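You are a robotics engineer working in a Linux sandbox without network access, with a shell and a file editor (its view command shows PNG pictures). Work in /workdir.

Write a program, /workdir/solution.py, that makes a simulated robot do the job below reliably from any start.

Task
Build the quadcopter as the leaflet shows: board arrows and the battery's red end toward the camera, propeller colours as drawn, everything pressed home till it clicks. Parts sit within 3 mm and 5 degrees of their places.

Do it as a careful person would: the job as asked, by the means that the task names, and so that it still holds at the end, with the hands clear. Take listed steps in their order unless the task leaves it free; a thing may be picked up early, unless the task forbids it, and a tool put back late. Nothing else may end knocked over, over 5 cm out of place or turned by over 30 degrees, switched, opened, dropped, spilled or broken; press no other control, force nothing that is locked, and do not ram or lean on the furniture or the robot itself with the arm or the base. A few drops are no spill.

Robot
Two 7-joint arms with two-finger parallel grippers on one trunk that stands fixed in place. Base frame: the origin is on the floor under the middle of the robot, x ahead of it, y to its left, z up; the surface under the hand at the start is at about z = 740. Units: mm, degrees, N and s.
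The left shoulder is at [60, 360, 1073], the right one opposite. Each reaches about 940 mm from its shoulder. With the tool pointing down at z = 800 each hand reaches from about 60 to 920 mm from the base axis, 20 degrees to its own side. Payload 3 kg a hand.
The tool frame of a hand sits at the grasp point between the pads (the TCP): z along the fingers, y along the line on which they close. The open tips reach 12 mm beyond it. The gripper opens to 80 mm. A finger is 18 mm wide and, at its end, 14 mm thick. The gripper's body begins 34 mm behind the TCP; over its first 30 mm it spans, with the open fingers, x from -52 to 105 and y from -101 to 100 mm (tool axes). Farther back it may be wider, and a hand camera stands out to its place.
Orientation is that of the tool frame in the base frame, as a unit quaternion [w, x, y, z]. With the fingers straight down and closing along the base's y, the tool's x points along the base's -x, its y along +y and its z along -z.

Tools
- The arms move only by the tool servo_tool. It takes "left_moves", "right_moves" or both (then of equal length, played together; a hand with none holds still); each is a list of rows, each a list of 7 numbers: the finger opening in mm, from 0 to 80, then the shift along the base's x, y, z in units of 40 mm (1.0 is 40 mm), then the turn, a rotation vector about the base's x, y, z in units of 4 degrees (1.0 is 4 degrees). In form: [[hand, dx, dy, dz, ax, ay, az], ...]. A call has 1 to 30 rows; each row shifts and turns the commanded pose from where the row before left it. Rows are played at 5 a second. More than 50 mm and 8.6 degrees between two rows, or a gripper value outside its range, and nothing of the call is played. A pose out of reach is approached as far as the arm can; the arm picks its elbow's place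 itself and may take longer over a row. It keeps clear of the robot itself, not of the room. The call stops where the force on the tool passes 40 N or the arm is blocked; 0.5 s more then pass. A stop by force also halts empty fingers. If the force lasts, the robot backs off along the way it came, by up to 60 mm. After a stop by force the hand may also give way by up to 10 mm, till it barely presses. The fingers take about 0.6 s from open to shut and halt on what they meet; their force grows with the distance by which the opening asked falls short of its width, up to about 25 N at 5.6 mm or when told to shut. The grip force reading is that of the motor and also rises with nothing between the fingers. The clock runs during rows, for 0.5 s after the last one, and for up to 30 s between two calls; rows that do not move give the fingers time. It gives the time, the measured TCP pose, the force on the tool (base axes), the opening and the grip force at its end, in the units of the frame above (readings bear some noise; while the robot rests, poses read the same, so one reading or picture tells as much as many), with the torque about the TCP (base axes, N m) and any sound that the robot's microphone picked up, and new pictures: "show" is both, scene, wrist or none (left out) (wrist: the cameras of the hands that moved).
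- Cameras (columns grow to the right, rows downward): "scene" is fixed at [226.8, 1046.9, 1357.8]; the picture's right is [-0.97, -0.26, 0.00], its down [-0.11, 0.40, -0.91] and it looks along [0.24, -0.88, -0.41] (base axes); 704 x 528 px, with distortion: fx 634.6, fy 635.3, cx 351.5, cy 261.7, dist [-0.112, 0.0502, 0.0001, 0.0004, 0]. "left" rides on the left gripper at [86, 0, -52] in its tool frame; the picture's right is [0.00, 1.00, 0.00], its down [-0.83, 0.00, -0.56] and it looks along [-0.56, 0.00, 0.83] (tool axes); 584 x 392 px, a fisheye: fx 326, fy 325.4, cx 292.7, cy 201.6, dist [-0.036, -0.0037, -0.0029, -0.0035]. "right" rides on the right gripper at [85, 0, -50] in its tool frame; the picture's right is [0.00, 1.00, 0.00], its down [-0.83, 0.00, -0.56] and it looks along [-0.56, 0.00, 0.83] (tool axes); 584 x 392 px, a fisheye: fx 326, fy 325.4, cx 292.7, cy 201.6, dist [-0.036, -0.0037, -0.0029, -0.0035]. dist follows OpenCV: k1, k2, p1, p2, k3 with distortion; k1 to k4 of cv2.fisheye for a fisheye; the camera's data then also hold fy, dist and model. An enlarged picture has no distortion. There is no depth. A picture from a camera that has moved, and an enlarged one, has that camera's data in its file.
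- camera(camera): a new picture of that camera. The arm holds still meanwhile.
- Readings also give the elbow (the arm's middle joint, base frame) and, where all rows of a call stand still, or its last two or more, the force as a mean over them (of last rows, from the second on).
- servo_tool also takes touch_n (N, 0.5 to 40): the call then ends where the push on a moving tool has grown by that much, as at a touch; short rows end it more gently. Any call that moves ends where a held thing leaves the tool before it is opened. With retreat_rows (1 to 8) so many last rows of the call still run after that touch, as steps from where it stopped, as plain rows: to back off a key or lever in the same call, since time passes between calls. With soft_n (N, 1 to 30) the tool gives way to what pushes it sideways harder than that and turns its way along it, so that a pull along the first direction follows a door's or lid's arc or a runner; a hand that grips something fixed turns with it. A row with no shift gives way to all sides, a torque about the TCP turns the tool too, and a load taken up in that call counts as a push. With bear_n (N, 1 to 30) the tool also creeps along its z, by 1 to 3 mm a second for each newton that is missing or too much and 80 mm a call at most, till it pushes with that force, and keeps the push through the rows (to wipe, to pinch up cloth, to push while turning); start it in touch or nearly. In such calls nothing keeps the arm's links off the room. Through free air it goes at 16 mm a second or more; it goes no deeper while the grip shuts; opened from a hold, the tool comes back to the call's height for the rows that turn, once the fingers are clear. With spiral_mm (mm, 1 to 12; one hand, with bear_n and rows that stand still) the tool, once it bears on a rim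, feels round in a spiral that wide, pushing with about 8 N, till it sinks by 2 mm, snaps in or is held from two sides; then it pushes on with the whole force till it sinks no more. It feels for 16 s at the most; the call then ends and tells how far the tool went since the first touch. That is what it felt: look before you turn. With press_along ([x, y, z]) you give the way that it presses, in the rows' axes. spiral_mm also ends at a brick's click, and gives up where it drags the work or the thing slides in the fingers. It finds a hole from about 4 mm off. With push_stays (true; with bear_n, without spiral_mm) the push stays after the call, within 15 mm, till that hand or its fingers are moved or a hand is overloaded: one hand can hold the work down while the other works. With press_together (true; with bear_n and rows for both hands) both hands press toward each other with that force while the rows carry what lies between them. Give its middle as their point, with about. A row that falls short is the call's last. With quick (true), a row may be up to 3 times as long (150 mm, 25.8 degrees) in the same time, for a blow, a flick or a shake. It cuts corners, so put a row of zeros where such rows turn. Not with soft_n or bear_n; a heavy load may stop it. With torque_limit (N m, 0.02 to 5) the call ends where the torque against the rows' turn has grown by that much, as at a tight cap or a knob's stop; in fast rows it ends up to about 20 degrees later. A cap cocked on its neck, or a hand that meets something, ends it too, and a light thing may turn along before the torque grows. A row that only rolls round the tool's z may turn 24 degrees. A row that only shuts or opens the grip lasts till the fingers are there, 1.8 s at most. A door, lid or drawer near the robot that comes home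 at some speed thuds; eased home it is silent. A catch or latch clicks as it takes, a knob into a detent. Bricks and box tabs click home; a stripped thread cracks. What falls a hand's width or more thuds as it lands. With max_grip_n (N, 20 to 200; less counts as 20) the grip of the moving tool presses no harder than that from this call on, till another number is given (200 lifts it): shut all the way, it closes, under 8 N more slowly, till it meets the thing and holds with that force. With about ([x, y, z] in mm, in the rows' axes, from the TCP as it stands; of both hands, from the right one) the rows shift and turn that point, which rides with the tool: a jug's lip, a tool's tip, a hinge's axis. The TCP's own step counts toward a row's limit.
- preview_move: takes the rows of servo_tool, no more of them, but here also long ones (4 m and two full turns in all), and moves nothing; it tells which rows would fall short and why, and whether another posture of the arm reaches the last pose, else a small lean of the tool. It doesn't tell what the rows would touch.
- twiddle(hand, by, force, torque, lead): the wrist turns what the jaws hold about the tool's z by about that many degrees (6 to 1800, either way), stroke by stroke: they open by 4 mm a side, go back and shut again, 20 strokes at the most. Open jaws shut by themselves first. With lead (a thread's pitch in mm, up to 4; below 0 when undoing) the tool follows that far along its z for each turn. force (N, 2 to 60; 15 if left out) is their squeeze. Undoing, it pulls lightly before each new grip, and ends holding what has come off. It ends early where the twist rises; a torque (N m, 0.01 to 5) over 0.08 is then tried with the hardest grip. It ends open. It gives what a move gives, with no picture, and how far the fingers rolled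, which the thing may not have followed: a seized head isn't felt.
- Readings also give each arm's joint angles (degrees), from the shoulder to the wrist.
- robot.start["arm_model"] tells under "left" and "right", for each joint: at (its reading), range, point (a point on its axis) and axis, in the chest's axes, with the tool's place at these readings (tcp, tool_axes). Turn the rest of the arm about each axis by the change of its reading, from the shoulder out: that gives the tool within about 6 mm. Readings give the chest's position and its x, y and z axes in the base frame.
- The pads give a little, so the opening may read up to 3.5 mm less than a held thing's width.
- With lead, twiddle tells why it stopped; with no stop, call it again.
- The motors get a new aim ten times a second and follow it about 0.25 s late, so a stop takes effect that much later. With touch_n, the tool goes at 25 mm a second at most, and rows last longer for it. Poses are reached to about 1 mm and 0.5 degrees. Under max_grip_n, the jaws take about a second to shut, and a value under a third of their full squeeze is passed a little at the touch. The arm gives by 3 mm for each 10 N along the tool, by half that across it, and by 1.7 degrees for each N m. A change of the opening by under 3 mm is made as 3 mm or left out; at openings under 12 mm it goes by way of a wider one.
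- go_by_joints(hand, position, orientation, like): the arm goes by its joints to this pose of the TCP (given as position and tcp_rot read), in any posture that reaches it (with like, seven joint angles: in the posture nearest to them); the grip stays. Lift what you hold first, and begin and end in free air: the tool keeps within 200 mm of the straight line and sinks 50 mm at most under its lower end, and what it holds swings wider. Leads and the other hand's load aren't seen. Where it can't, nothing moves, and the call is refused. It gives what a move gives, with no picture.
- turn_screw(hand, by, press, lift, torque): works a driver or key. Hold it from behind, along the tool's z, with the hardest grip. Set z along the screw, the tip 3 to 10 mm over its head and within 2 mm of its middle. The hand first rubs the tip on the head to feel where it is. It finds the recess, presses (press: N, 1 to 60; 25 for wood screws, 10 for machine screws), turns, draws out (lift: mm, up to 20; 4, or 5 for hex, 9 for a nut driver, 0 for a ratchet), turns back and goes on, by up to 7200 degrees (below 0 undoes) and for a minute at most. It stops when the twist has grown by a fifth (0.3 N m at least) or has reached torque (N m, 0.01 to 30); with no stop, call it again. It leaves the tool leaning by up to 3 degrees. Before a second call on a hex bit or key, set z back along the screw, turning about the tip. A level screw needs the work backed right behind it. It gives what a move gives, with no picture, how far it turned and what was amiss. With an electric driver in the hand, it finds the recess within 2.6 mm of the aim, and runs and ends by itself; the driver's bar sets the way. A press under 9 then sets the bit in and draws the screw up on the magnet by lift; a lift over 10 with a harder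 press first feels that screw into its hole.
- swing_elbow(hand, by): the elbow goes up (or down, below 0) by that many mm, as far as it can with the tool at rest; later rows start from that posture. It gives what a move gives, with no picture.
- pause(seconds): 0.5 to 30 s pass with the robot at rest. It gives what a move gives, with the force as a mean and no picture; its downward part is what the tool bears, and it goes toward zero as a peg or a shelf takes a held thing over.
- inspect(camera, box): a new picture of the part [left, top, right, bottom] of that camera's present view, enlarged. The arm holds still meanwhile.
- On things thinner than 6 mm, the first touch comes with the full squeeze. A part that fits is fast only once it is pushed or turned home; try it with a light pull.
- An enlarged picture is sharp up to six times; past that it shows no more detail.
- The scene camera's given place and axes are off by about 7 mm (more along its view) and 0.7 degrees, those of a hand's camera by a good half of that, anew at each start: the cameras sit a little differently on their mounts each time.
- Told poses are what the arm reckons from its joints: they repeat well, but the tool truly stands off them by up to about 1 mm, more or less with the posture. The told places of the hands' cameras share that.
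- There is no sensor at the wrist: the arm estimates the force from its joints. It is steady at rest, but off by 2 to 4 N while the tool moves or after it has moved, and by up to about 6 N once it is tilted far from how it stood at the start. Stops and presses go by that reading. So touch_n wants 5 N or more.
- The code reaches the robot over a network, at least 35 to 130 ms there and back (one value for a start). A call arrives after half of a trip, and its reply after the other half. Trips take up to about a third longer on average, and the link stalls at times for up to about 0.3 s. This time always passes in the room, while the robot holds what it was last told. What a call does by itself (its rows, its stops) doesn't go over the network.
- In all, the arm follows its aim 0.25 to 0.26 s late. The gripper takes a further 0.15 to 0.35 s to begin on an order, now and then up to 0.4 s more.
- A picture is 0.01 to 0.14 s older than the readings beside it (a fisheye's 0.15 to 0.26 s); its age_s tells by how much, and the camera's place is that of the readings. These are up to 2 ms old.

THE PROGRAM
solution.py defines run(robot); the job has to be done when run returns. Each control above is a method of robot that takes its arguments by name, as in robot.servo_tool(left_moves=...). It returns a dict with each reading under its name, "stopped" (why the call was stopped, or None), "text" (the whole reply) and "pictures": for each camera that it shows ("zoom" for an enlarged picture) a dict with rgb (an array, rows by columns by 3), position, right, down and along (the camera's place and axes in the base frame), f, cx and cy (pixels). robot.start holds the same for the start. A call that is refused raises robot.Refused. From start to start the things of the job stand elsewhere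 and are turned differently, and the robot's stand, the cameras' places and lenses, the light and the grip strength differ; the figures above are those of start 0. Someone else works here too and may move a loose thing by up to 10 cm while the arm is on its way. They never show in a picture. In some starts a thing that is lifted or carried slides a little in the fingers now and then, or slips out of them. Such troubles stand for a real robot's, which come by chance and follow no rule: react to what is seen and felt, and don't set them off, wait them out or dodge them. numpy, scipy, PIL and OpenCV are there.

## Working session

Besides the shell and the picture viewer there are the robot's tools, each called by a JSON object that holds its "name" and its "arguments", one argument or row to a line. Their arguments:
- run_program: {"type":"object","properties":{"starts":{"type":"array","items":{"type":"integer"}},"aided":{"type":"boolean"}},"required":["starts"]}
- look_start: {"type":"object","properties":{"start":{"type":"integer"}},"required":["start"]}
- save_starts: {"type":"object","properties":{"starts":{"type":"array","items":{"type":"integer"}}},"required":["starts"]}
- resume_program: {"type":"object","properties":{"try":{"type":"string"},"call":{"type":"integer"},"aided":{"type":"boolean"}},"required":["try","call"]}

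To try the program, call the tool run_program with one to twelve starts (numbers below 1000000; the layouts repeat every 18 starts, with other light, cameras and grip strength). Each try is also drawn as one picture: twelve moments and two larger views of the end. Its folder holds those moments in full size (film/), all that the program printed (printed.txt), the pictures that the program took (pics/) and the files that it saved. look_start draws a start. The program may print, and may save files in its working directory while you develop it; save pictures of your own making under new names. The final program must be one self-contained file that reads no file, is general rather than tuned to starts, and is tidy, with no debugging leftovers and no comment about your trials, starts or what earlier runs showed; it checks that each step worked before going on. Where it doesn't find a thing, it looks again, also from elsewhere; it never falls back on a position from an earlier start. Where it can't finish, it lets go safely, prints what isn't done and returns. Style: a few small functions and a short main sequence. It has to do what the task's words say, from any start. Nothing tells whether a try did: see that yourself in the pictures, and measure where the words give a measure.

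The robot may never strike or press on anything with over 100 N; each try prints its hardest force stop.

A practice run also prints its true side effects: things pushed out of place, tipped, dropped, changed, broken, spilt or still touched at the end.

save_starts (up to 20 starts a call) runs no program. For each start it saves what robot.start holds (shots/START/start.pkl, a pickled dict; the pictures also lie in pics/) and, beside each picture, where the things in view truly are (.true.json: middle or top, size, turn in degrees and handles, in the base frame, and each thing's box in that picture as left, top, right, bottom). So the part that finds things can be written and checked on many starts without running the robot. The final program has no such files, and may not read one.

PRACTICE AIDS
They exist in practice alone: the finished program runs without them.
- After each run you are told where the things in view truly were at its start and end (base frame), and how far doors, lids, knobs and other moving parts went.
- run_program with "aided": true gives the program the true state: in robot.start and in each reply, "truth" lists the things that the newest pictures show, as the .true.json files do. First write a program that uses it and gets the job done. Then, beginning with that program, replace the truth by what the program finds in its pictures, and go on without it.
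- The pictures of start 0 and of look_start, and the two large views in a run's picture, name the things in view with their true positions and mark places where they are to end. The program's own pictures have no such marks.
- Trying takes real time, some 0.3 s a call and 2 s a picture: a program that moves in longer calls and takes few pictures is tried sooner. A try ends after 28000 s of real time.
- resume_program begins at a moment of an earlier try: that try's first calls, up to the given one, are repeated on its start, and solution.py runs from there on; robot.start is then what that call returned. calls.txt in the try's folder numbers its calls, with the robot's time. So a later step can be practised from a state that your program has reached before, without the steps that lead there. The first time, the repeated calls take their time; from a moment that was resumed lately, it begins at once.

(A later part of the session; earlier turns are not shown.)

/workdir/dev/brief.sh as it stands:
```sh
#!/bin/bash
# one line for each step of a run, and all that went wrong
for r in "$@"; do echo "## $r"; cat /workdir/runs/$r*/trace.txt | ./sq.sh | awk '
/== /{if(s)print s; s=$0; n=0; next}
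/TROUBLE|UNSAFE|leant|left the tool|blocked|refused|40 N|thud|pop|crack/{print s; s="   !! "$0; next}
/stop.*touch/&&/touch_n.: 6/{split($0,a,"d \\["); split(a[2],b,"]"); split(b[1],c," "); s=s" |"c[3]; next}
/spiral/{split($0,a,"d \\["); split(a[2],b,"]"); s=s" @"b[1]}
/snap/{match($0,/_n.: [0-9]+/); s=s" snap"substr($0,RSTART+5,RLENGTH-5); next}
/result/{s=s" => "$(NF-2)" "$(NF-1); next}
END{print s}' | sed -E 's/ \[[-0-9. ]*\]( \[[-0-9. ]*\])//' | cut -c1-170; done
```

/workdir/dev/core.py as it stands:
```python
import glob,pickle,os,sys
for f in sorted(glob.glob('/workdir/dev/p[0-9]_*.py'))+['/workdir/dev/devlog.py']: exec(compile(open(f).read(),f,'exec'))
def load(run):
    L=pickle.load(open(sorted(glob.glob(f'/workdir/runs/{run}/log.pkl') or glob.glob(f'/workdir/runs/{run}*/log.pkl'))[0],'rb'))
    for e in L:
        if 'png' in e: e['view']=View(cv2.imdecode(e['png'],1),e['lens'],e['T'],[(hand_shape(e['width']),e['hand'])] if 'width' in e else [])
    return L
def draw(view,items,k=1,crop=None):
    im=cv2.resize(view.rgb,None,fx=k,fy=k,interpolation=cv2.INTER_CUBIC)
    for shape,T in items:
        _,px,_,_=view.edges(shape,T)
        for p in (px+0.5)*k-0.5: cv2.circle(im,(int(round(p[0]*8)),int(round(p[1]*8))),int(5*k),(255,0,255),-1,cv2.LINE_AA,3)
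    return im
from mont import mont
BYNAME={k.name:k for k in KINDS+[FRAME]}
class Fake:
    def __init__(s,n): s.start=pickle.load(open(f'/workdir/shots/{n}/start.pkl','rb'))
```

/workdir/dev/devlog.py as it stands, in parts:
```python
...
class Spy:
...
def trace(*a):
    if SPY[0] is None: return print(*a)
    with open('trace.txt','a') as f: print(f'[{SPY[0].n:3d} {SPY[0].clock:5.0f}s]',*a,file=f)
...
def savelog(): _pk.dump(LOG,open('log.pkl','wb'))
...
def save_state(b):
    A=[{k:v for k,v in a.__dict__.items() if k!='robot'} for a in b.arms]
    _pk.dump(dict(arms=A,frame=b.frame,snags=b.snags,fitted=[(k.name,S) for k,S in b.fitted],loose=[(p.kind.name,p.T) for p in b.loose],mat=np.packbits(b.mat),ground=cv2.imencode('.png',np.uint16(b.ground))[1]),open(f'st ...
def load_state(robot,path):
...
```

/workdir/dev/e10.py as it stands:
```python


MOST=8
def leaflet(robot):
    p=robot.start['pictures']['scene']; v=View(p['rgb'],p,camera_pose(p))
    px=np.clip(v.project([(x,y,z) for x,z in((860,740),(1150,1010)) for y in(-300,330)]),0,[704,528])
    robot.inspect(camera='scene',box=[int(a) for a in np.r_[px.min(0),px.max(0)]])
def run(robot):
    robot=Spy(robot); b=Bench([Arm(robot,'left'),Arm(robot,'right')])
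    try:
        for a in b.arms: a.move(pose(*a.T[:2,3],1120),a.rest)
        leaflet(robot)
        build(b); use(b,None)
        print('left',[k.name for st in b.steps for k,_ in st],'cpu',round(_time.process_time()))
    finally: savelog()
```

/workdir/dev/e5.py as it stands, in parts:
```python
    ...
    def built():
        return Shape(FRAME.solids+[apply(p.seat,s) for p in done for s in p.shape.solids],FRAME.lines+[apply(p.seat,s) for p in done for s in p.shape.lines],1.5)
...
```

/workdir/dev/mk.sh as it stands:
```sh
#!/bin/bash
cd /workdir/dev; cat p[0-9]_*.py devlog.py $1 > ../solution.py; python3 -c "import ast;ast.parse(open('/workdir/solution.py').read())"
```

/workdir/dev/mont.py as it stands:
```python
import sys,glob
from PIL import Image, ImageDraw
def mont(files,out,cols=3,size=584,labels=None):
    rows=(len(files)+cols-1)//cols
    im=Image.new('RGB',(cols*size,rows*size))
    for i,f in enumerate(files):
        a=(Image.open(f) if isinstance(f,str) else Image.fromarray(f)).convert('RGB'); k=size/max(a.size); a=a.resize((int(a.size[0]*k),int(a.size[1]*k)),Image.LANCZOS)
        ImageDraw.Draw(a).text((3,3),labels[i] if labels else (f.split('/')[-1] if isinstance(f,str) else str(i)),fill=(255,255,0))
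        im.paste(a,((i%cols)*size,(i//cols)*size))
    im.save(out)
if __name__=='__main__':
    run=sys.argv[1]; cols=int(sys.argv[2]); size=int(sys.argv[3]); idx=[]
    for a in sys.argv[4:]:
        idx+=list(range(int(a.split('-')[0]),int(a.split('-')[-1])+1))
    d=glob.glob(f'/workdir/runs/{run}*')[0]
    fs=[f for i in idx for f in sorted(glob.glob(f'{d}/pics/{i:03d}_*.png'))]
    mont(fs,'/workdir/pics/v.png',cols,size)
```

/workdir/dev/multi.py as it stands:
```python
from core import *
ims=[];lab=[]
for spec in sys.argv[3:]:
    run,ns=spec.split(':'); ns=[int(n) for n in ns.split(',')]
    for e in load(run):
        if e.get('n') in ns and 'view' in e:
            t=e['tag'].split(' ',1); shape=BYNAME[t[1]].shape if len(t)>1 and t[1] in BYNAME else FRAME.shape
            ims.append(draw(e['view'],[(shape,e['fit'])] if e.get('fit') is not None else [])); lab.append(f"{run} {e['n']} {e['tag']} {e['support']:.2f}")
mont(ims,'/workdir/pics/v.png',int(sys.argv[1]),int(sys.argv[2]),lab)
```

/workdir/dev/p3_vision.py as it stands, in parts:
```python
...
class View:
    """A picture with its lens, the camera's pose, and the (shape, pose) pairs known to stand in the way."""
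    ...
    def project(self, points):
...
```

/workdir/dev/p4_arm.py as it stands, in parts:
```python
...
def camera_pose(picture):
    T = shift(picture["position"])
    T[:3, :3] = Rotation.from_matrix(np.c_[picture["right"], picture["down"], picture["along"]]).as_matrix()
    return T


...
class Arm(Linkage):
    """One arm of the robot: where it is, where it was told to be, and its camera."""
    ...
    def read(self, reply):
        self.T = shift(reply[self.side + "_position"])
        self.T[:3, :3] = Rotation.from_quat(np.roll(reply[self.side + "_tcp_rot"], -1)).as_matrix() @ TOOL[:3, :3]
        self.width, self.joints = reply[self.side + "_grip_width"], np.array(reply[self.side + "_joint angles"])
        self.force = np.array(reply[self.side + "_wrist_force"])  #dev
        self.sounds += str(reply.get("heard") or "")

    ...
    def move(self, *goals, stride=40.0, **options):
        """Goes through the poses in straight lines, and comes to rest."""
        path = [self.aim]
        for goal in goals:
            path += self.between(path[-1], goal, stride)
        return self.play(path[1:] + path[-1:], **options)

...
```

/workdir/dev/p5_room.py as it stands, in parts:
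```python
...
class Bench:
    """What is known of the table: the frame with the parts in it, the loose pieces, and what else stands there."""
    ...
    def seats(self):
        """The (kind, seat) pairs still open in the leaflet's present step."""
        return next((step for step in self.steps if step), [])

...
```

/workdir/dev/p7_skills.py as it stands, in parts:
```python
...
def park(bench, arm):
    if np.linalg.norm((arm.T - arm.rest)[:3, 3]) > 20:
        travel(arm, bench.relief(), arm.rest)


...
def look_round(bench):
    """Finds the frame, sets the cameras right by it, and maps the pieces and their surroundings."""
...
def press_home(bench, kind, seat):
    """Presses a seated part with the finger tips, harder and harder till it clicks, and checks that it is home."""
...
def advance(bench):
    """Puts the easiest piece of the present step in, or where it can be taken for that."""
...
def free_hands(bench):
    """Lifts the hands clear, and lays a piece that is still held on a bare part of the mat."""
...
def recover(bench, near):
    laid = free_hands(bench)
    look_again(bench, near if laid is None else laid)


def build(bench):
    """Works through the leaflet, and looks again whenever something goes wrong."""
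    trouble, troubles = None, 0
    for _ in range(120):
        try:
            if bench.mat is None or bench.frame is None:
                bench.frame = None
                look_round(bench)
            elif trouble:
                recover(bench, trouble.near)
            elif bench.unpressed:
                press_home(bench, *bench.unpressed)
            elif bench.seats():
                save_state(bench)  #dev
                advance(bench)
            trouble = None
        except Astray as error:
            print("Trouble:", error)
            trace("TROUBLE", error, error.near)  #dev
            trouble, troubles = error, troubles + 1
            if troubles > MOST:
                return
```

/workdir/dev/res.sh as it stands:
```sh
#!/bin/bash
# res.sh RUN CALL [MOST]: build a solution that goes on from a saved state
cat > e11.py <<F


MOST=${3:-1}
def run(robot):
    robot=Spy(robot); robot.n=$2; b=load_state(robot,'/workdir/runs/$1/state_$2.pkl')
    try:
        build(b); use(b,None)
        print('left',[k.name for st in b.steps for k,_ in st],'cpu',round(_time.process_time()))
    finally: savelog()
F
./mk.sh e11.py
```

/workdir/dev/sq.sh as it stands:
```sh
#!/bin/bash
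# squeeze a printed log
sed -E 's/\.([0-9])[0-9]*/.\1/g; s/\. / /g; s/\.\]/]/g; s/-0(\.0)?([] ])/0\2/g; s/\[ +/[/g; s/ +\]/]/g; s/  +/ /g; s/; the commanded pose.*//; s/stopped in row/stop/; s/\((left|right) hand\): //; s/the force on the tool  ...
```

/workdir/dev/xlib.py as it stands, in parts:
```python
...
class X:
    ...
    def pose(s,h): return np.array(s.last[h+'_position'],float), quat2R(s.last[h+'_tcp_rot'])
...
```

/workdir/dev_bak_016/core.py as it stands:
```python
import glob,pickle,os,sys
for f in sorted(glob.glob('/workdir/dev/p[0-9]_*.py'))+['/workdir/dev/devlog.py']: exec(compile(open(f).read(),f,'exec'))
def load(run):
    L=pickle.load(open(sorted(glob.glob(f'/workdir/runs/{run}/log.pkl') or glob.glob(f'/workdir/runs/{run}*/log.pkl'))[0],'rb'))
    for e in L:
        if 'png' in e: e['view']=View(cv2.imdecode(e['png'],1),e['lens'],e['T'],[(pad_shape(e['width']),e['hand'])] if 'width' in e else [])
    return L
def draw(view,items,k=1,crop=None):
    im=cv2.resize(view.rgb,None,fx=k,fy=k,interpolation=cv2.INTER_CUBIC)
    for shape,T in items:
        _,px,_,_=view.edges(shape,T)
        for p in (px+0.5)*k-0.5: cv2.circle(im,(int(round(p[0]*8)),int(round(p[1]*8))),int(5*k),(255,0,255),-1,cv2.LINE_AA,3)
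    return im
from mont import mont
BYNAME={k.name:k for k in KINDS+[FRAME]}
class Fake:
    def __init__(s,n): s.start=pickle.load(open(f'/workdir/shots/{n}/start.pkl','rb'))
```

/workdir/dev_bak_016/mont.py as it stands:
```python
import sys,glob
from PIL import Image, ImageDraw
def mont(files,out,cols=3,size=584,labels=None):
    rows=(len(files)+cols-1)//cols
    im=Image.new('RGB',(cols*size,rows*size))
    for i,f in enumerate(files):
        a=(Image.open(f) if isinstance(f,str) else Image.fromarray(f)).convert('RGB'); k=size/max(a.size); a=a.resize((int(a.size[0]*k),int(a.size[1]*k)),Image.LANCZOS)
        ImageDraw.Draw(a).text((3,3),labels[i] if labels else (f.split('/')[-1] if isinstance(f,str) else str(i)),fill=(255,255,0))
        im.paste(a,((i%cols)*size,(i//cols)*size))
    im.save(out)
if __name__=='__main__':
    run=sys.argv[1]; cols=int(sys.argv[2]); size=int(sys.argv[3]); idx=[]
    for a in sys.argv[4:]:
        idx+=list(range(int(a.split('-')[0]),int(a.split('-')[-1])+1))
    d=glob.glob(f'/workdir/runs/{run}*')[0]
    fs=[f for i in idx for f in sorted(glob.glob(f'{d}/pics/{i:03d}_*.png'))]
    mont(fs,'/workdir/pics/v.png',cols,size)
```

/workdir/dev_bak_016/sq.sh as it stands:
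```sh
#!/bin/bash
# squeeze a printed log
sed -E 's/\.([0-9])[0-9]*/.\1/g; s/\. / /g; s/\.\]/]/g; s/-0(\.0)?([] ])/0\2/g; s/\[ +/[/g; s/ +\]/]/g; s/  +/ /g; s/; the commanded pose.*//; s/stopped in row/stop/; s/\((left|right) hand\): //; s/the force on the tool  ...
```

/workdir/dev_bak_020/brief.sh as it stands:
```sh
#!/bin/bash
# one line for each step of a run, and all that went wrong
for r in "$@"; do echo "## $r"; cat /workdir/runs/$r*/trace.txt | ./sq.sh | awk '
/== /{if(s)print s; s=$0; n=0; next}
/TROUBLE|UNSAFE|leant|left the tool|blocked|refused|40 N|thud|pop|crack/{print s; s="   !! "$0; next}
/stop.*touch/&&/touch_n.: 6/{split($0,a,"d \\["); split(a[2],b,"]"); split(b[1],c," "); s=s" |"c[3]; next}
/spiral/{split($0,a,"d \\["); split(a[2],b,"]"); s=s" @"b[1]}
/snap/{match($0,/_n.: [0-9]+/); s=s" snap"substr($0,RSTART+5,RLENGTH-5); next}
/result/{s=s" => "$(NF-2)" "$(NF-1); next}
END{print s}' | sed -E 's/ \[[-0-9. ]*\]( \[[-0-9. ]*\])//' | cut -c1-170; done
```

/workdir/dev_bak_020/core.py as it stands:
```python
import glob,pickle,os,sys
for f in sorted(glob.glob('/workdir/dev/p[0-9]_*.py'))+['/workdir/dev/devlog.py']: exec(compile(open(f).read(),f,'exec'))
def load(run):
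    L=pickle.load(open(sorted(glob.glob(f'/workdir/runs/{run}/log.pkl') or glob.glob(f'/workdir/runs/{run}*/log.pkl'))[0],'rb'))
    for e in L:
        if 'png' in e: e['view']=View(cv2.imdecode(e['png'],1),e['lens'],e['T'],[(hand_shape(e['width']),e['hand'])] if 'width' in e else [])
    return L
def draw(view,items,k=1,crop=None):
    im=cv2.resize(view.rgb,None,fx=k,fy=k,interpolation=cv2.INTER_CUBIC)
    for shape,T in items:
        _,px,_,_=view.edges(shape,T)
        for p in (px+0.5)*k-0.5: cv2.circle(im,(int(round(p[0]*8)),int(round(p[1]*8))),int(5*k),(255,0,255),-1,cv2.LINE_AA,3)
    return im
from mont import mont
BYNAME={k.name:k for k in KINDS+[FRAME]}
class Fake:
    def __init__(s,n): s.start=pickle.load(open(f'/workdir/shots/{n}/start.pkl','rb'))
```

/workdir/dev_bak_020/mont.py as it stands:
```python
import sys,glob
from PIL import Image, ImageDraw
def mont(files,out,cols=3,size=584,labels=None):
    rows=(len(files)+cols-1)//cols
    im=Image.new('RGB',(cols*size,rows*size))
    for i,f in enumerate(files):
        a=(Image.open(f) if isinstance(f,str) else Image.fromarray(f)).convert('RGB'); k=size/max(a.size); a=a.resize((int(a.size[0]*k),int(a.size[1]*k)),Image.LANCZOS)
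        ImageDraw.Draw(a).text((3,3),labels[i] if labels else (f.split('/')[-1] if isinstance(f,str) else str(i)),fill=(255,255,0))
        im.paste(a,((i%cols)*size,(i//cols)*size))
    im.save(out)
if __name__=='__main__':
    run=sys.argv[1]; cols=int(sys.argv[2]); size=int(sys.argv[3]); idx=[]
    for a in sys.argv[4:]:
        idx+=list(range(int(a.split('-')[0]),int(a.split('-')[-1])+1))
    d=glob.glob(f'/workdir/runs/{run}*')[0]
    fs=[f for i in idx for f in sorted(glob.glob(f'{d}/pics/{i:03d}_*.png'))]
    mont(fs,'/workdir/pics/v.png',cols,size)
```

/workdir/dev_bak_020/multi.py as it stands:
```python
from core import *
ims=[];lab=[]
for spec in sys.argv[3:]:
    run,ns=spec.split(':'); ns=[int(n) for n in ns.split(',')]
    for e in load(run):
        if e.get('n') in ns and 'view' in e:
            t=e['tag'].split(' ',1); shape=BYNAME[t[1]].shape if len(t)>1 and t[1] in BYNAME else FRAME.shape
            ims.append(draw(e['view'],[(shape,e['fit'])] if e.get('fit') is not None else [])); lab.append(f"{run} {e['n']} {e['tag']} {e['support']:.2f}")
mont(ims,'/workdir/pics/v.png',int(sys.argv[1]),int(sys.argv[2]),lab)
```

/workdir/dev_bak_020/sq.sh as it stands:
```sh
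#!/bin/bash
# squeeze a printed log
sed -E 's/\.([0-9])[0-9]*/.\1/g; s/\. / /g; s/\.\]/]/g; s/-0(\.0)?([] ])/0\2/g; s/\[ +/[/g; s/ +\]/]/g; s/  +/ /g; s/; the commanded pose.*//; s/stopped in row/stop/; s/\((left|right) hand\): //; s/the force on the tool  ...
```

```bash
cd /workdir/dev; python3 - <<'E'
s=open('p7_skills.py').read()
i=s.index('def build(bench):')
open('p7_skills.py','w').write(s[:i].rstrip()+'\n')
open('p8_main.py','w').write('''

# ---------------------------------------------------------------- the job

def build(bench, patience=20):
    """Works through the leaflet, and looks again whenever something goes wrong."""
    near = None
    for _ in range(150):
        try:
            if bench.mat is None or bench.frame is None:
                bench.frame = None
                look_round(bench)
            elif near is not None:
                recover(bench, near)
            elif bench.unpressed:
                press_home(bench, *bench.unpressed)
            elif bench.seats():
                save_state(bench)  #dev
                advance(bench)
            near = None
        except (Astray, bench.arms[0].robot.Refused) as trouble:
            print("Trouble:", trouble)
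            near, patience = getattr(trouble, "near", np.array([550, 0])), patience - 1
            trace("TROUBLE", trouble, near)  #dev
            if patience < 0:
                return


def finish(bench):
    """Lays down what is still held, parks the hands and tells what is not done."""
    with suppress(Astray):
        free_hands(bench)
    for arm in bench.arms:
        with suppress(Astray):
            park(bench, arm)
    undone = [kind.name + " not fitted" for step in bench.steps for kind, _ in step]
    undone += [bench.unpressed[0].name + " not pressed home"] if bench.unpressed else []
    print("Not done: " + ", ".join(undone) if undone else "The quadcopter is built.")


def run(robot):
    bench = Bench([Arm(robot, "left"), Arm(robot, "right")])
    for arm in bench.arms:
        arm.move(pose(*arm.T[:2, 3], 1120), arm.rest)
    leaflet(robot)  #dev
    try:
        build(bench)
    finally:
        finish(bench)
''')
open('e10.py','w').write('''

def leaflet(robot):
    p=robot.start['pictures']['scene']; v=View(p['rgb'],p,camera_pose(p))
    px=np.clip(v.project([(x,y,z) for x,z in((860,740),(1150,1010)) for y in(-300,330)]),0,[704,528])
    robot.inspect(camera='scene',box=[int(a) for a in np.r_[px.min(0),px.max(0)]])
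final_run=run
build.__defaults__=(8,)
def run(robot):
    try: final_run(Spy(robot))
    finally: savelog(); print('cpu',round(_time.process_time()))
''')
open('res.sh','w').write('''#!/bin/bash
# res.sh RUN CALL [MOST]: build a solution that goes on from a saved state
cat > e11.py <<F


def run(robot):
    robot=Spy(robot); robot.n=$2; b=load_state(robot,'/workdir/runs/$1/state_$2.pkl')
    try: build(b,${3:-1}); finish(b)
    finally: savelog()
F
./mk.sh e11.py
''')
E
./mk.sh e10.py; ./brief.sh 023_start14
```

```text
## 023_start14
[355 612s] == aerial 107 left
   !! [360 623s] TROUBLE something is in the way of the fingers [837.7 187.5]
[365 630s] == relay aerial 183 left |
[378 659s] == aerial 77 left
[380 661s] == aerial 124 left snap15 => True 0.4
[413 707s] == blue propeller 16 right |7.1 @-1.0 -0.9 1.0 |0.4 snap15 => True 0.6
[447 763s] == orange propeller 17 right |8.5 @-1.3 -0.3 1.1 |1.5 snap23 => True 0.4
[483 818s] == orange propeller 26 left |6.3 @-0.2 -3.0 0.8 snap15 => True 0.8
[517 890s] == blue propeller 30 left |8.9 @0.6 -1.1 1.4 snap15 => True 0.7
```

{"name": "run_program", "arguments": {
  "starts": [18,22,23,24,27]
}}

```text
start 18: the program ran to its end; ended at 927 s after 702 calls; force stops 0; side effects: none; picture: runs/024_start18/film.png
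truly, at the start (base frame, mm): quadcopter frame middle [571.0, -24.0, 760.0], turned -84.0 degrees; green motor board middle [414.0, 39.0, 745.0], turned -166.0 degrees; purple flight board middle [607.0, -401.0, 745.0], turned 17.0 degrees; black camera middle [452.0, -240.0, 751.0], turned 149.0 degrees; yellow flight battery middle [411.0, 233.0, 750.0], turned -171.0 degrees; red canopy middle [740.0, -101.0, 755.0], turned -164.0 degrees; white aerial middle [494.0, 136.0, 747.0], turned 47.0 degrees; quadcopter motor middle [543.0, -319.0, 754.0], turned -175.0 degrees; quadcopter motor middle [413.0, -54.0, 754.0], turned 86.0 degrees; quadcopter motor middle [589.0, -291.0, 754.0], turned -85.0 degrees; quadcopter motor middle [542.0, 294.0, 754.0], turned -130.0 degrees; orange propeller middle [701.0, -262.0, 768.0], turned -85.0 degrees; orange propeller middle [655.0, 176.0, 768.0], turned -95.0 degrees; blue propeller middle [756.0, -261.0, 768.0], turned -86.0 degrees; blue propeller middle [710.0, 176.0, 768.0], turned -92.0 degrees; long peg board middle [710.0, 176.0, 755.0], turned -90.0 degrees
truly, at the end (base frame, mm): quadcopter frame middle [572.0, -25.0, 760.0], turned -84.0 degrees; green motor board middle [575.0, -59.0, 761.0], turned -84.0 degrees; purple flight board middle [576.0, -59.0, 771.0], turned -84.0 degrees; black camera middle [581.0, -110.0, 767.0], turned -84.0 degrees; yellow flight battery middle [568.0, 10.0, 767.0], turned -84.0 degrees; red canopy middle [637.0, -78.0, 774.0], turned -108.0 degrees; white aerial middle [494.0, 136.0, 747.0], turned 47.0 degrees; quadcopter motor middle [543.0, -319.0, 754.0], turned -175.0 degrees; quadcopter motor middle [413.0, -54.0, 754.0], turned 86.0 degrees; quadcopter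 motor middle [589.0, -291.0, 754.0], turned -85.0 degrees; quadcopter motor middle [542.0, 294.0, 754.0], turned -130.0 degrees; orange propeller middle [701.0, -262.0, 768.0], turned -85.0 degrees; orange propeller middle [655.0, 176.0, 768.0], turned -95.0 degrees; blue propeller middle [756.0, -261.0, 768.0], turned -86.0 degrees; blue propeller middle [710.0, 176.0, 768.0], turned -92.0 degrees; blue receiver box middle [549.0, 421.0, 748.0], turned 8.0 degrees
Trouble: the hand was stopped on its way
Trouble: the canopy is nowhere to be seen
Trouble: the canopy is nowhere to be seen
Trouble: the canopy is nowhere to be seen
Trouble: the canopy is nowhere to be seen
Trouble: the canopy is nowhere to be seen
Trouble: the canopy is nowhere to be seen
Trouble: the canopy is nowhere to be seen
Trouble: the canopy is nowhere to be seen
Not done: canopy not fitted, motor not fitted, motor not fitted, motor not fitted, motor not fitted, aerial not fitted, orange propeller not fitted, blue propeller not fitted, orange propeller not fitted, blue propeller not fitted
cpu 171

start 22: the program ran to its end; ended at 1043 s after 598 calls; force stops 0; side effects: none; picture: runs/024_start22/film.png
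truly, at the start (base frame, mm): quadcopter frame middle [631.0, 59.0, 760.0], turned 91.0 degrees; green motor board middle [482.0, -269.0, 745.0], turned -12.0 degrees; purple flight board middle [416.0, -225.0, 745.0], turned -13.0 degrees; black camera middle [614.0, -67.0, 751.0], turned -162.0 degrees; yellow flight battery middle [360.0, 86.0, 750.0], turned 4.0 degrees; red canopy middle [481.0, -95.0, 755.0], turned 175.0 degrees; white aerial middle [508.0, 164.0, 747.0], turned 116.0 degrees; quadcopter motor middle [426.0, -348.0, 754.0], turned 44.0 degrees; quadcopter motor middle [376.0, -31.0, 754.0], turned 95.0 degrees; quadcopter motor middle [423.0, 154.0, 754.0], turned -63.0 degrees; quadcopter motor middle [480.0, 19.0, 754.0], turned 93.0 degrees; orange propeller middle [598.0, -290.0, 768.0], turned -81.0 degrees; orange propeller middle [455.0, 299.0, 768.0], turned -105.0 degrees; blue propeller middle [653.0, -286.0, 768.0], turned -82.0 degrees; blue propeller middle [509.0, 289.0, 768.0], turned -102.0 degrees; blue receiver box middle [499.0, 421.0, 748.0], turned 8.0 degrees
truly, at the end (base frame, mm): quadcopter frame middle [645.0, 57.0, 760.0], turned 86.0 degrees; black camera middle [651.0, 142.0, 767.0], turned 87.0 degrees; yellow flight battery middle [643.0, 21.0, 767.0], turned 86.0 degrees; red canopy middle [648.0, 90.0, 772.0], turned 86.0 degrees; white aerial middle [640.0, -30.0, 793.0], turned 62.0 degrees; quadcopter motor middle [732.0, 130.0, 771.0], turned 89.0 degrees; quadcopter motor middle [723.0, -20.0, 771.0], turned 122.0 degrees; quadcopter motor middle [569.0, 141.0, 771.0], turned -78.0 degrees; quadcopter motor middle [559.0, -9.0, 771.0], turned 79.0 degrees; orange propeller middle [598.0, -290.0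, 768.0], turned -81.0 degrees; orange propeller middle [569.0, 141.0, 781.0], turned -95.0 degrees; blue propeller middle [559.0, -9.0, 781.0], turned -94.0 degrees; blue propeller middle [509.0, 289.0, 768.0], turned -102.0 degrees; blue receiver box middle [499.0, 421.0, 748.0], turned 8.0 degrees; long peg board middle [509.0, 289.0, 755.0], turned -100.0 degrees; brown mailer right inner wall middle [449.0, 531.0, 741.0], turned to -0.0 degrees (shut 90.0, open 0.0)
truly, parts that move: brown mailer right inner wall turns from 90 (shut) to 0 (open) degrees: -0 at the start, -0 to -0 on the way, -0 at the end
Trouble: the green board has moved
Trouble: something is in the way of the fingers
Trouble: something is in the way of the fingers
Trouble: something is in the way of the fingers
Trouble: the blue propeller is out of reach
Trouble: the blue propeller is out of reach
Trouble: the blue propeller is out of reach
Trouble: the blue propeller is out of reach
Trouble: the blue propeller is out of reach
Not done: blue propeller not fitted, orange propeller not fitted
cpu 170

start 23: the program ran to its end; ended at 928 s after 535 calls; force stops 0; side effects: none; picture: runs/024_start23/film.png
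truly, at the start (base frame, mm): quadcopter frame middle [641.0, -48.0, 760.0], turned -94.0 degrees; green motor board middle [609.0, -198.0, 745.0], turned 26.0 degrees; purple flight board middle [624.0, -288.0, 745.0], turned -14.0 degrees; black camera middle [795.0, -61.0, 751.0], turned 28.0 degrees; yellow flight battery middle [554.0, 125.0, 750.0], turned 2.0 degrees; red canopy middle [794.0, -174.0, 755.0], turned -83.0 degrees; white aerial middle [532.0, 252.0, 747.0], turned 114.0 degrees; quadcopter motor middle [496.0, 24.0, 754.0], turned 77.0 degrees; quadcopter motor middle [696.0, 116.0, 754.0], turned 147.0 degrees; quadcopter motor middle [546.0, -246.0, 754.0], turned 174.0 degrees; quadcopter motor middle [487.0, -25.0, 754.0], turned 13.0 degrees; orange propeller middle [705.0, -311.0, 768.0], turned -86.0 degrees; orange propeller middle [679.0, 239.0, 768.0], turned -107.0 degrees; blue propeller middle [760.0, -311.0, 768.0], turned -87.0 degrees; blue propeller middle [733.0, 227.0, 768.0], turned -104.0 degrees; long peg board middle [733.0, 227.0, 755.0], turned -102.0 degrees
truly, at the end (base frame, mm): quadcopter frame middle [653.0, -43.0, 760.0], turned -97.0 degrees; green motor board middle [650.0, -77.0, 761.0], turned -97.0 degrees; purple flight board middle [649.0, -77.0, 771.0], turned -97.0 degrees; black camera middle [643.0, -128.0, 767.0], turned -97.0 degrees; yellow flight battery middle [658.0, -8.0, 767.0], turned -97.0 degrees; red canopy middle [649.0, -77.0, 772.0], turned -97.0 degrees; white aerial middle [664.0, 43.0, 793.0], turned 87.0 degrees; quadcopter motor middle [581.0, 37.0, 771.0], turned 80.0 degrees; quadcopter motor middle [743.0, 17.0, 771.0], turned 130.0 degrees; quadcopter motor middle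 [563.0, -112.0, 771.0], turned 177.0 degrees; quadcopter motor middle [725.0, -132.0, 771.0], turned -4.0 degrees; orange propeller middle [725.0, -132.0, 781.0], turned -93.0 degrees; orange propeller middle [581.0, 37.0, 781.0], turned -99.0 degrees; blue propeller middle [563.0, -112.0, 781.0], turned -97.0 degrees; blue propeller middle [743.0, 17.0, 781.0], turned -97.0 degrees; brown mailer right front ear middle [521.0, 551.0, 741.0], turned to -0.0 degrees (shut 90.0, open 0.0)
truly, parts that move: brown mailer right front ear turns from 90 (shut) to 0 (open) degrees: -0 at the start, -0 to -0 on the way, -0 at the end
The quadcopter is built.
cpu 160

start 24: the program ran to its end; ended at 1616 s after 1066 calls; force stops 0; side effects: none; picture: runs/024_start24/film.png
truly, at the start (base frame, mm): quadcopter frame middle [545.0, 15.0, 760.0], turned -90.0 degrees; green motor board middle [393.0, 24.0, 745.0], turned -46.0 degrees; purple flight board middle [700.0, -73.0, 745.0], turned -75.0 degrees; black camera middle [391.0, -158.0, 751.0], turned 124.0 degrees; yellow flight battery middle [417.0, 255.0, 750.0], turned -171.0 degrees; red canopy middle [387.0, -328.0, 755.0], turned -29.0 degrees; white aerial middle [419.0, 377.0, 747.0], turned 166.0 degrees; quadcopter motor middle [341.0, -117.0, 754.0], turned -35.0 degrees; quadcopter motor middle [677.0, 29.0, 754.0], turned -163.0 degrees; quadcopter motor middle [494.0, -266.0, 754.0], turned 92.0 degrees; quadcopter motor middle [443.0, 194.0, 754.0], turned -160.0 degrees; orange propeller middle [586.0, -250.0, 768.0], turned -61.0 degrees; orange propeller middle [571.0, 243.0, 768.0], turned -107.0 degrees; blue propeller middle [636.0, -227.0, 768.0], turned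 -62.0 degrees; blue propeller middle [625.0, 231.0, 768.0], turned -104.0 degrees; short peg board middle [611.0, -239.0, 755.0], turned -65.0 degrees
truly, at the end (base frame, mm): quadcopter frame middle [546.0, 12.0, 760.0], turned -95.0 degrees; black camera middle [539.0, -73.0, 767.0], turned -95.0 degrees; yellow flight battery middle [549.0, 48.0, 767.0], turned -95.0 degrees; red canopy middle [543.0, -22.0, 772.0], turned -95.0 degrees; white aerial middle [553.0, 99.0, 793.0], turned 101.0 degrees; quadcopter motor middle [458.0, -60.0, 771.0], turned -30.0 degrees; quadcopter motor middle [470.0, 90.0, 771.0], turned -117.0 degrees; quadcopter motor middle [634.0, 76.0, 771.0], turned 117.0 degrees; quadcopter motor middle [621.0, -73.0, 771.0], turned 166.0 degrees; orange propeller middle [470.0, 90.0, 781.0], turned -95.0 degrees; orange propeller middle [621.0, -73.0, 781.0], turned -95.0 degrees; blue propeller middle [458.0, -60.0, 781.0], turned -94.0 degrees; blue propeller middle [396.0, -34.0, 744.0], turned 150.0 degrees; blue receiver box middle [499.0, 471.0, 748.0], turned 8.0 degrees; brown mailer right inner wall middle [449.0, 581.0, 741.0], turned to -0.0 degrees (shut 90.0, open 0.0); short peg board middle [609.0, -239.0, 755.0], turned -65.0 degrees
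truly, parts that move: brown mailer right inner wall turns from 90 (shut) to 0 (open) degrees: -0 at the start, -0 to -0 on the way, -0 at the end
Trouble: the blue propeller is not in its seat
Trouble: the blue propeller is nowhere to be seen
Trouble: the blue propeller is nowhere to be seen
Trouble: the blue propeller is nowhere to be seen
Trouble: the blue propeller is nowhere to be seen
Trouble: the blue propeller is nowhere to be seen
Trouble: the blue propeller is nowhere to be seen
Trouble: the blue propeller is nowhere to be seen
Trouble: the blue propeller is nowhere to be seen
Not done: blue propeller not fitted
cpu 284

start 27: the program ran to its end; ended at 618 s after 439 calls; force stops 0; side effects: none; picture: runs/024_start27/film.png
truly, at the start (base frame, mm): quadcopter frame middle [498.0, -87.0, 760.0], turned 92.0 degrees; green motor board middle [372.0, -268.0, 745.0], turned 153.0 degrees; purple flight board middle [387.0, -464.0, 745.0], turned -134.0 degrees; black camera middle [694.0, -391.0, 751.0], turned -141.0 degrees; yellow flight battery middle [452.0, 80.0, 750.0], turned -6.0 degrees; red canopy middle [560.0, -514.0, 755.0], turned 85.0 degrees; white aerial middle [719.0, 31.0, 747.0], turned -92.0 degrees; quadcopter motor middle [323.0, -196.0, 754.0], turned 174.0 degrees; quadcopter motor middle [415.0, 298.0, 755.0], turned 173.0 degrees; quadcopter motor middle [332.0, -55.0, 754.0], turned 13.0 degrees; quadcopter motor middle [322.0, -6.0, 754.0], turned 87.0 degrees; orange propeller middle [506.0, -306.0, 768.0], turned -73.0 degrees; orange propeller middle [578.0, 212.0, 768.0], turned -91.0 degrees; blue propeller middle [560.0, -294.0, 768.0], turned -74.0 degrees; blue propeller middle [633.0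, 216.0, 768.0], turned -88.0 degrees; short peg board middle [533.0, -300.0, 755.0], turned -77.0 degrees
truly, at the end (base frame, mm): quadcopter frame middle [500.0, -85.0, 760.0], turned 93.0 degrees; green motor board middle [498.0, -51.0, 761.0], turned 93.0 degrees; purple flight board middle [498.0, -51.0, 771.0], turned 93.0 degrees; black camera middle [496.0, -1.0, 769.0], turned 93.0 degrees; yellow flight battery middle [452.0, 80.0, 750.0], turned -6.0 degrees; red canopy middle [560.0, -514.0, 755.0], turned 85.0 degrees; white aerial middle [719.0, 31.0, 747.0], turned -92.0 degrees; quadcopter motor middle [323.0, -196.0, 754.0], turned 174.0 degrees; quadcopter motor middle [415.0, 298.0, 755.0], turned 173.0 degrees; quadcopter motor middle [332.0, -55.0, 754.0], turned 13.0 degrees; quadcopter motor middle [322.0, -6.0, 754.0], turned 87.0 degrees; orange propeller middle [506.0, -306.0, 768.0], turned -73.0 degrees; orange propeller middle [578.0, 212.0, 768.0], turned -91.0 degrees; blue propeller middle [560.0, -294.0, 768.0], turned -74.0 degrees; blue propeller middle [633.0, 216.0, 768.0], turned -88.0 degrees; blue receiver box middle [499.0, 371.0, 748.0], turned 8.0 degrees
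Trouble: the hand was stopped on its way
Trouble: the camera has not clicked home
Trouble: the camera has not clicked home
Trouble: the camera has not clicked home
Trouble: the camera has not clicked home
Trouble: the camera has not clicked home
Trouble: the camera has not clicked home
Trouble: the camera has not clicked home
Trouble: the camera has not clicked home
Not done: battery not fitted, canopy not fitted, motor not fitted, motor not fitted, motor not fitted, motor not fitted, aerial not fitted, orange propeller not fitted, blue propeller not fitted, orange propeller not fitted, blue propeller not fitted, camera not pressed home
cpu 112
```

```bash
cd /workdir/dev; ./brief.sh 024_start18 024_start22 024_start24 024_start27 | awk '!(/nowhere|out of reach|not clicked/ && seen[$4$5$6$7]++>1)' | grep -v '^ *$' | cut -c1-150
```

```text
## 024_start18
[61 82s] == green board 20 right => False 0.3
[97 132s] == purple board 27 right |2.7 snap15 => True 0.1
[129 176s] == camera 4 left snap23 => True 1.3
[165 230s] == battery 4 right snap15 => True 0.4
[196 278s] == canopy 15 right
   !! [204 295s] r {} d F [-0.4 0.7 -0.4] w 28.1 ['stop 12 the held thing left the tool
   !! [204 295s] TROUBLE the hand was stopped on its way [625.5 -71.6]
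   !! [266 373s] TROUBLE the canopy is nowhere to be seen [572.7 -29.4]
   !! [327 450s] TROUBLE the canopy is nowhere to be seen [572.8 -29.1]
## 024_start22
[85 112s] == green board 16 left
   !! [88 123s] TROUBLE the green board has moved [482.8 -268.7]
[94 128s] == green board 23 right
   !! [102 139s] TROUBLE something is in the way of the fingers [500.1 -328.3]
[107 140s] == relay green board 100 left
[121 167s] == green board 16 right
   !! [129 188s] TROUBLE something is in the way of the fingers [558.2 -151.6]
[170 242s] == green board 45 left => False 0.2
[201 298s] == purple board 16 left |1.0 |2.0 snap23 => True 0.3
[232 347s] == camera 17 left |5.0 @1.0 3.8 1.0 |2.2 snap23 => True 0.4
[268 414s] == battery 5 right
   !! [276 433s] TROUBLE something is in the way of the fingers [360.7 85.4]
[281 437s] == relay battery 52 right
[293 463s] == battery 3 right snap15 => True 0.4
[323 503s] == canopy 16 left |1.3 |1.8 snap23 => True 0.2
[358 563s] == motor 0 right |3.8 @3.7 0.0 0.7 |1.6 snap23 => True 0.1
[391 634s] == motor 1 left |3.1 @3.1 1.1 0.0 |1.7 snap23 => True 0.4
[424 706s] == motor 11 left snap23 => True 0.3
[457 758s] == motor 11 right |4.0 @1.2 -2.8 0.9 |2.8 snap15 => True 0.2
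[489 832s] == aerial 113 left snap23 => True 0.4
[519 889s] == orange propeller 13 right |6.7 @2.7 1.3 0.6 |0.8 snap15 => True 0.8
[551 964s] == blue propeller 22 right snap23 => True 0.6
   !! [583 1018s] TROUBLE the blue propeller is out of reach [509.8 288.8]
   !! [588 1030s] TROUBLE the blue propeller is out of reach [509.5 289.1]
## 024_start24
[60 85s] == green board 21 right => False 0.5
[92 133s] == relay purple board 76 right |
[104 159s] == purple board 20 right |1.9 |2.2 snap15 => True 0.3
[134 199s] == camera 6 left |3.3 @-2.9 -1.2 0 |1.6 snap15 => True 0.4
[171 277s] == battery 4 right |1.6 snap23 => True 0.9
[208 334s] == canopy 16 left |0.4 snap23 => True 0.3
[242 397s] == motor 0 left |3.9 @2.5 2.6 0.6 snap23 => True 0.4
[278 466s] == motor 0 right |3.6 @2.8 0.0 0.5 |1.5 snap23 => True 0.4
[313 538s] == motor 0 left |4.4 @-2.2 2.1 0.3 |2.9 snap23 => True 0.3
[346 607s] == motor 2 right |4.1 @2.5 0 0.6 snap23 => True 0.1
[382 680s] == aerial 115 left |1.5 snap15 => True 0.6
[421 747s] == orange propeller 14 left |8.1 @-1.3 -0.2 0.7 snap23 => True 1.0
[451 796s] == blue propeller 14 left |8.3 @-0.8 1.2 1.0
   !! [474 837s] TROUBLE the blue propeller is not in its seat [463.8 -62.0]
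   !! [486 855s] l {} d F [0.5 2.4 2.1] w 80.0 ['heard: thud']
[547 933s] == blue propeller 18 right snap23 => True 0.4
[576 980s] == orange propeller 37 right |1.5 snap23 => True 0.9
## 024_start27
[156 172s] == green board 15 left => False 0.2
[193 226s] == purple board 48 right |1.7 |3.0 snap15 => True 0.2
[225 274s] == camera 25 right
   !! [235 292s] r {} d F [0.6 -1.4 0.8] w 0.0 ['stop 8 the held thing left the tool
   !! [235 292s] TROUBLE the hand was stopped on its way [638.4 -271.9]
[269 329s] == camera 2 right |4.6 @-1.1 1.5 2.6 => False 0.6
   !! [308 402s] TROUBLE the camera has not clicked home [493.9 -2.9] |2.9 => False inf
   !! [326 432s] TROUBLE the camera has not clicked home [494.1 -2.8] |2.2 => False inf
```

```bash
cd /workdir/dev; cat > lst.py <<'E'
from core import *
a,b=map(int,sys.argv[2:4])
print('; '.join(f"{e['n']} {e['tag']} {e['support']:.2f}" for e in load(sys.argv[1]) if a<=e['n']<=b))
E
python3 lst.py 024_start18 196 225; python3 lst.py 024_start22 85 170; python3 lst.py 024_start22 268 281;  python3 lst.py 024_start22 583 590; python3 lst.py 024_start24 451 500; python3 lst.py 024_start27 235 330
```

```text
196 seat battery 0.94; 198 piece canopy 0.91; 207 frame 0.80; 208 seat canopy 0.43; 209 survey 0.00; 210 spot canopy 0.39; 213 survey 0.00; 214 spot canopy 0.37; 215 spot canopy 0.32; 217 survey 0.00; 218 spot canopy 0.47; 220 survey 0.00; 221 spot canopy 0.49; 223 survey 0.00; 224 spot canopy 0.60; 225 spot canopy 0.30
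85 survey 0.00; 88 piece green board 0.00; 91 survey 0.00; 92 spot motor 0.83; 93 spot green board 0.91; 94 spot purple board 0.92; 97 piece green board 0.82; 104 survey 0.00; 105 spot motor 0.83; 106 spot green board 0.90; 107 spot orange propeller 0.86; 109 piece green board 0.91; 118 load green board 0.78; 124 piece green board 0.83; 131 survey 0.00; 132 spot canopy 0.88; 133 spot green board 0.78; 134 spot camera 0.45; 135 spot camera 0.41; 136 spot camera 0.47; 139 survey 0.00; 140 spot camera 0.31; 141 spot camera 0.29; 142 spot camera 0.37; 145 survey 0.00; 146 spot camera 0.35; 147 spot camera 0.37; 148 spot camera 0.43; 151 survey 0.00; 152 spot camera 0.33; 153 spot camera 0.41; 154 spot camera 0.25; 157 survey 0.00; 158 spot camera 0.30; 159 spot camera 0.38; 160 spot camera 0.34; 163 survey 0.00; 164 spot camera 0.41; 165 spot camera 0.38; 166 spot camera 0.39; 168 survey 0.00; 169 spot camera 0.52; 170 spot camera 0.74
268 seat camera 0.95; 271 piece battery 0.99; 279 survey 0.00; 280 spot battery 0.99; 281 spot motor 0.81
583 seat blue propeller 0.89; 587 survey 0.00; 588 spot blue propeller 0.81; 590 survey 0.00
451 seat orange propeller 0.86; 453 piece blue propeller 0.82; 460 load blue propeller 0.70; 461 frame 0.74; 463 load blue propeller 0.66; 464 frame 0.79; 470 frame 0.82; 473 frame 0.74; 474 seat blue propeller 0.24; 477 frame 0.76; 478 seat blue propeller 0.33; 479 seat blue propeller 0.35; 480 survey 0.00; 481 spot blue propeller 0.19; 483 survey 0.00; 484 spot blue propeller 0.24; 485 spot blue propeller 0.30; 487 survey 0.00; 488 spot blue propeller 0.25; 489 spot blue propeller 0.36; 491 survey 0.00; 492 spot blue propeller 0.40; 494 survey 0.00; 495 spot blue propeller 0.25; 496 spot blue propeller 0.43; 499 survey 0.00
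238 survey 0.00; 239 spot blue propeller 0.87; 240 spot camera 0.50; 241 spot camera 0.41; 242 spot camera 0.40; 245 survey 0.00; 246 spot camera 0.52; 247 spot camera 0.58; 248 spot camera 0.55; 250 survey 0.00; 251 spot camera 0.51; 252 spot camera 0.53; 253 spot camera 0.52; 255 survey 0.00; 256 spot camera 0.48; 257 spot camera 0.47; 258 spot camera 0.45; 260 survey 0.00; 261 spot camera 0.54; 262 spot camera 0.51; 263 spot camera 0.45; 266 survey 0.00; 267 spot camera 0.46; 268 spot camera 0.39; 269 spot camera 0.71; 271 piece camera 0.75; 280 load camera 0.80; 281 frame 0.79; 285 load camera 0.78; 286 frame 0.76; 290 frame 0.75; 293 frame 0.80; 294 seat camera 0.79; 296 frame 0.79; 307 frame 0.79; 308 seat camera 0.93; 311 frame 0.77; 312 seat battery 0.50; 313 survey 0.00; 314 spot battery 0.97; 316 frame 0.77; 325 frame 0.73; 326 seat camera 0.52; 329 frame 0.76; 330 seat battery 0.46
```

```bash
cd /workdir/dev; python3 multi.py 4 420 024_start18:207,210,224 024_start22:97,124,132,133,271,280,588 024_start24:463,474,478,480 024_start27:269,308
```

```text
(no output)
```

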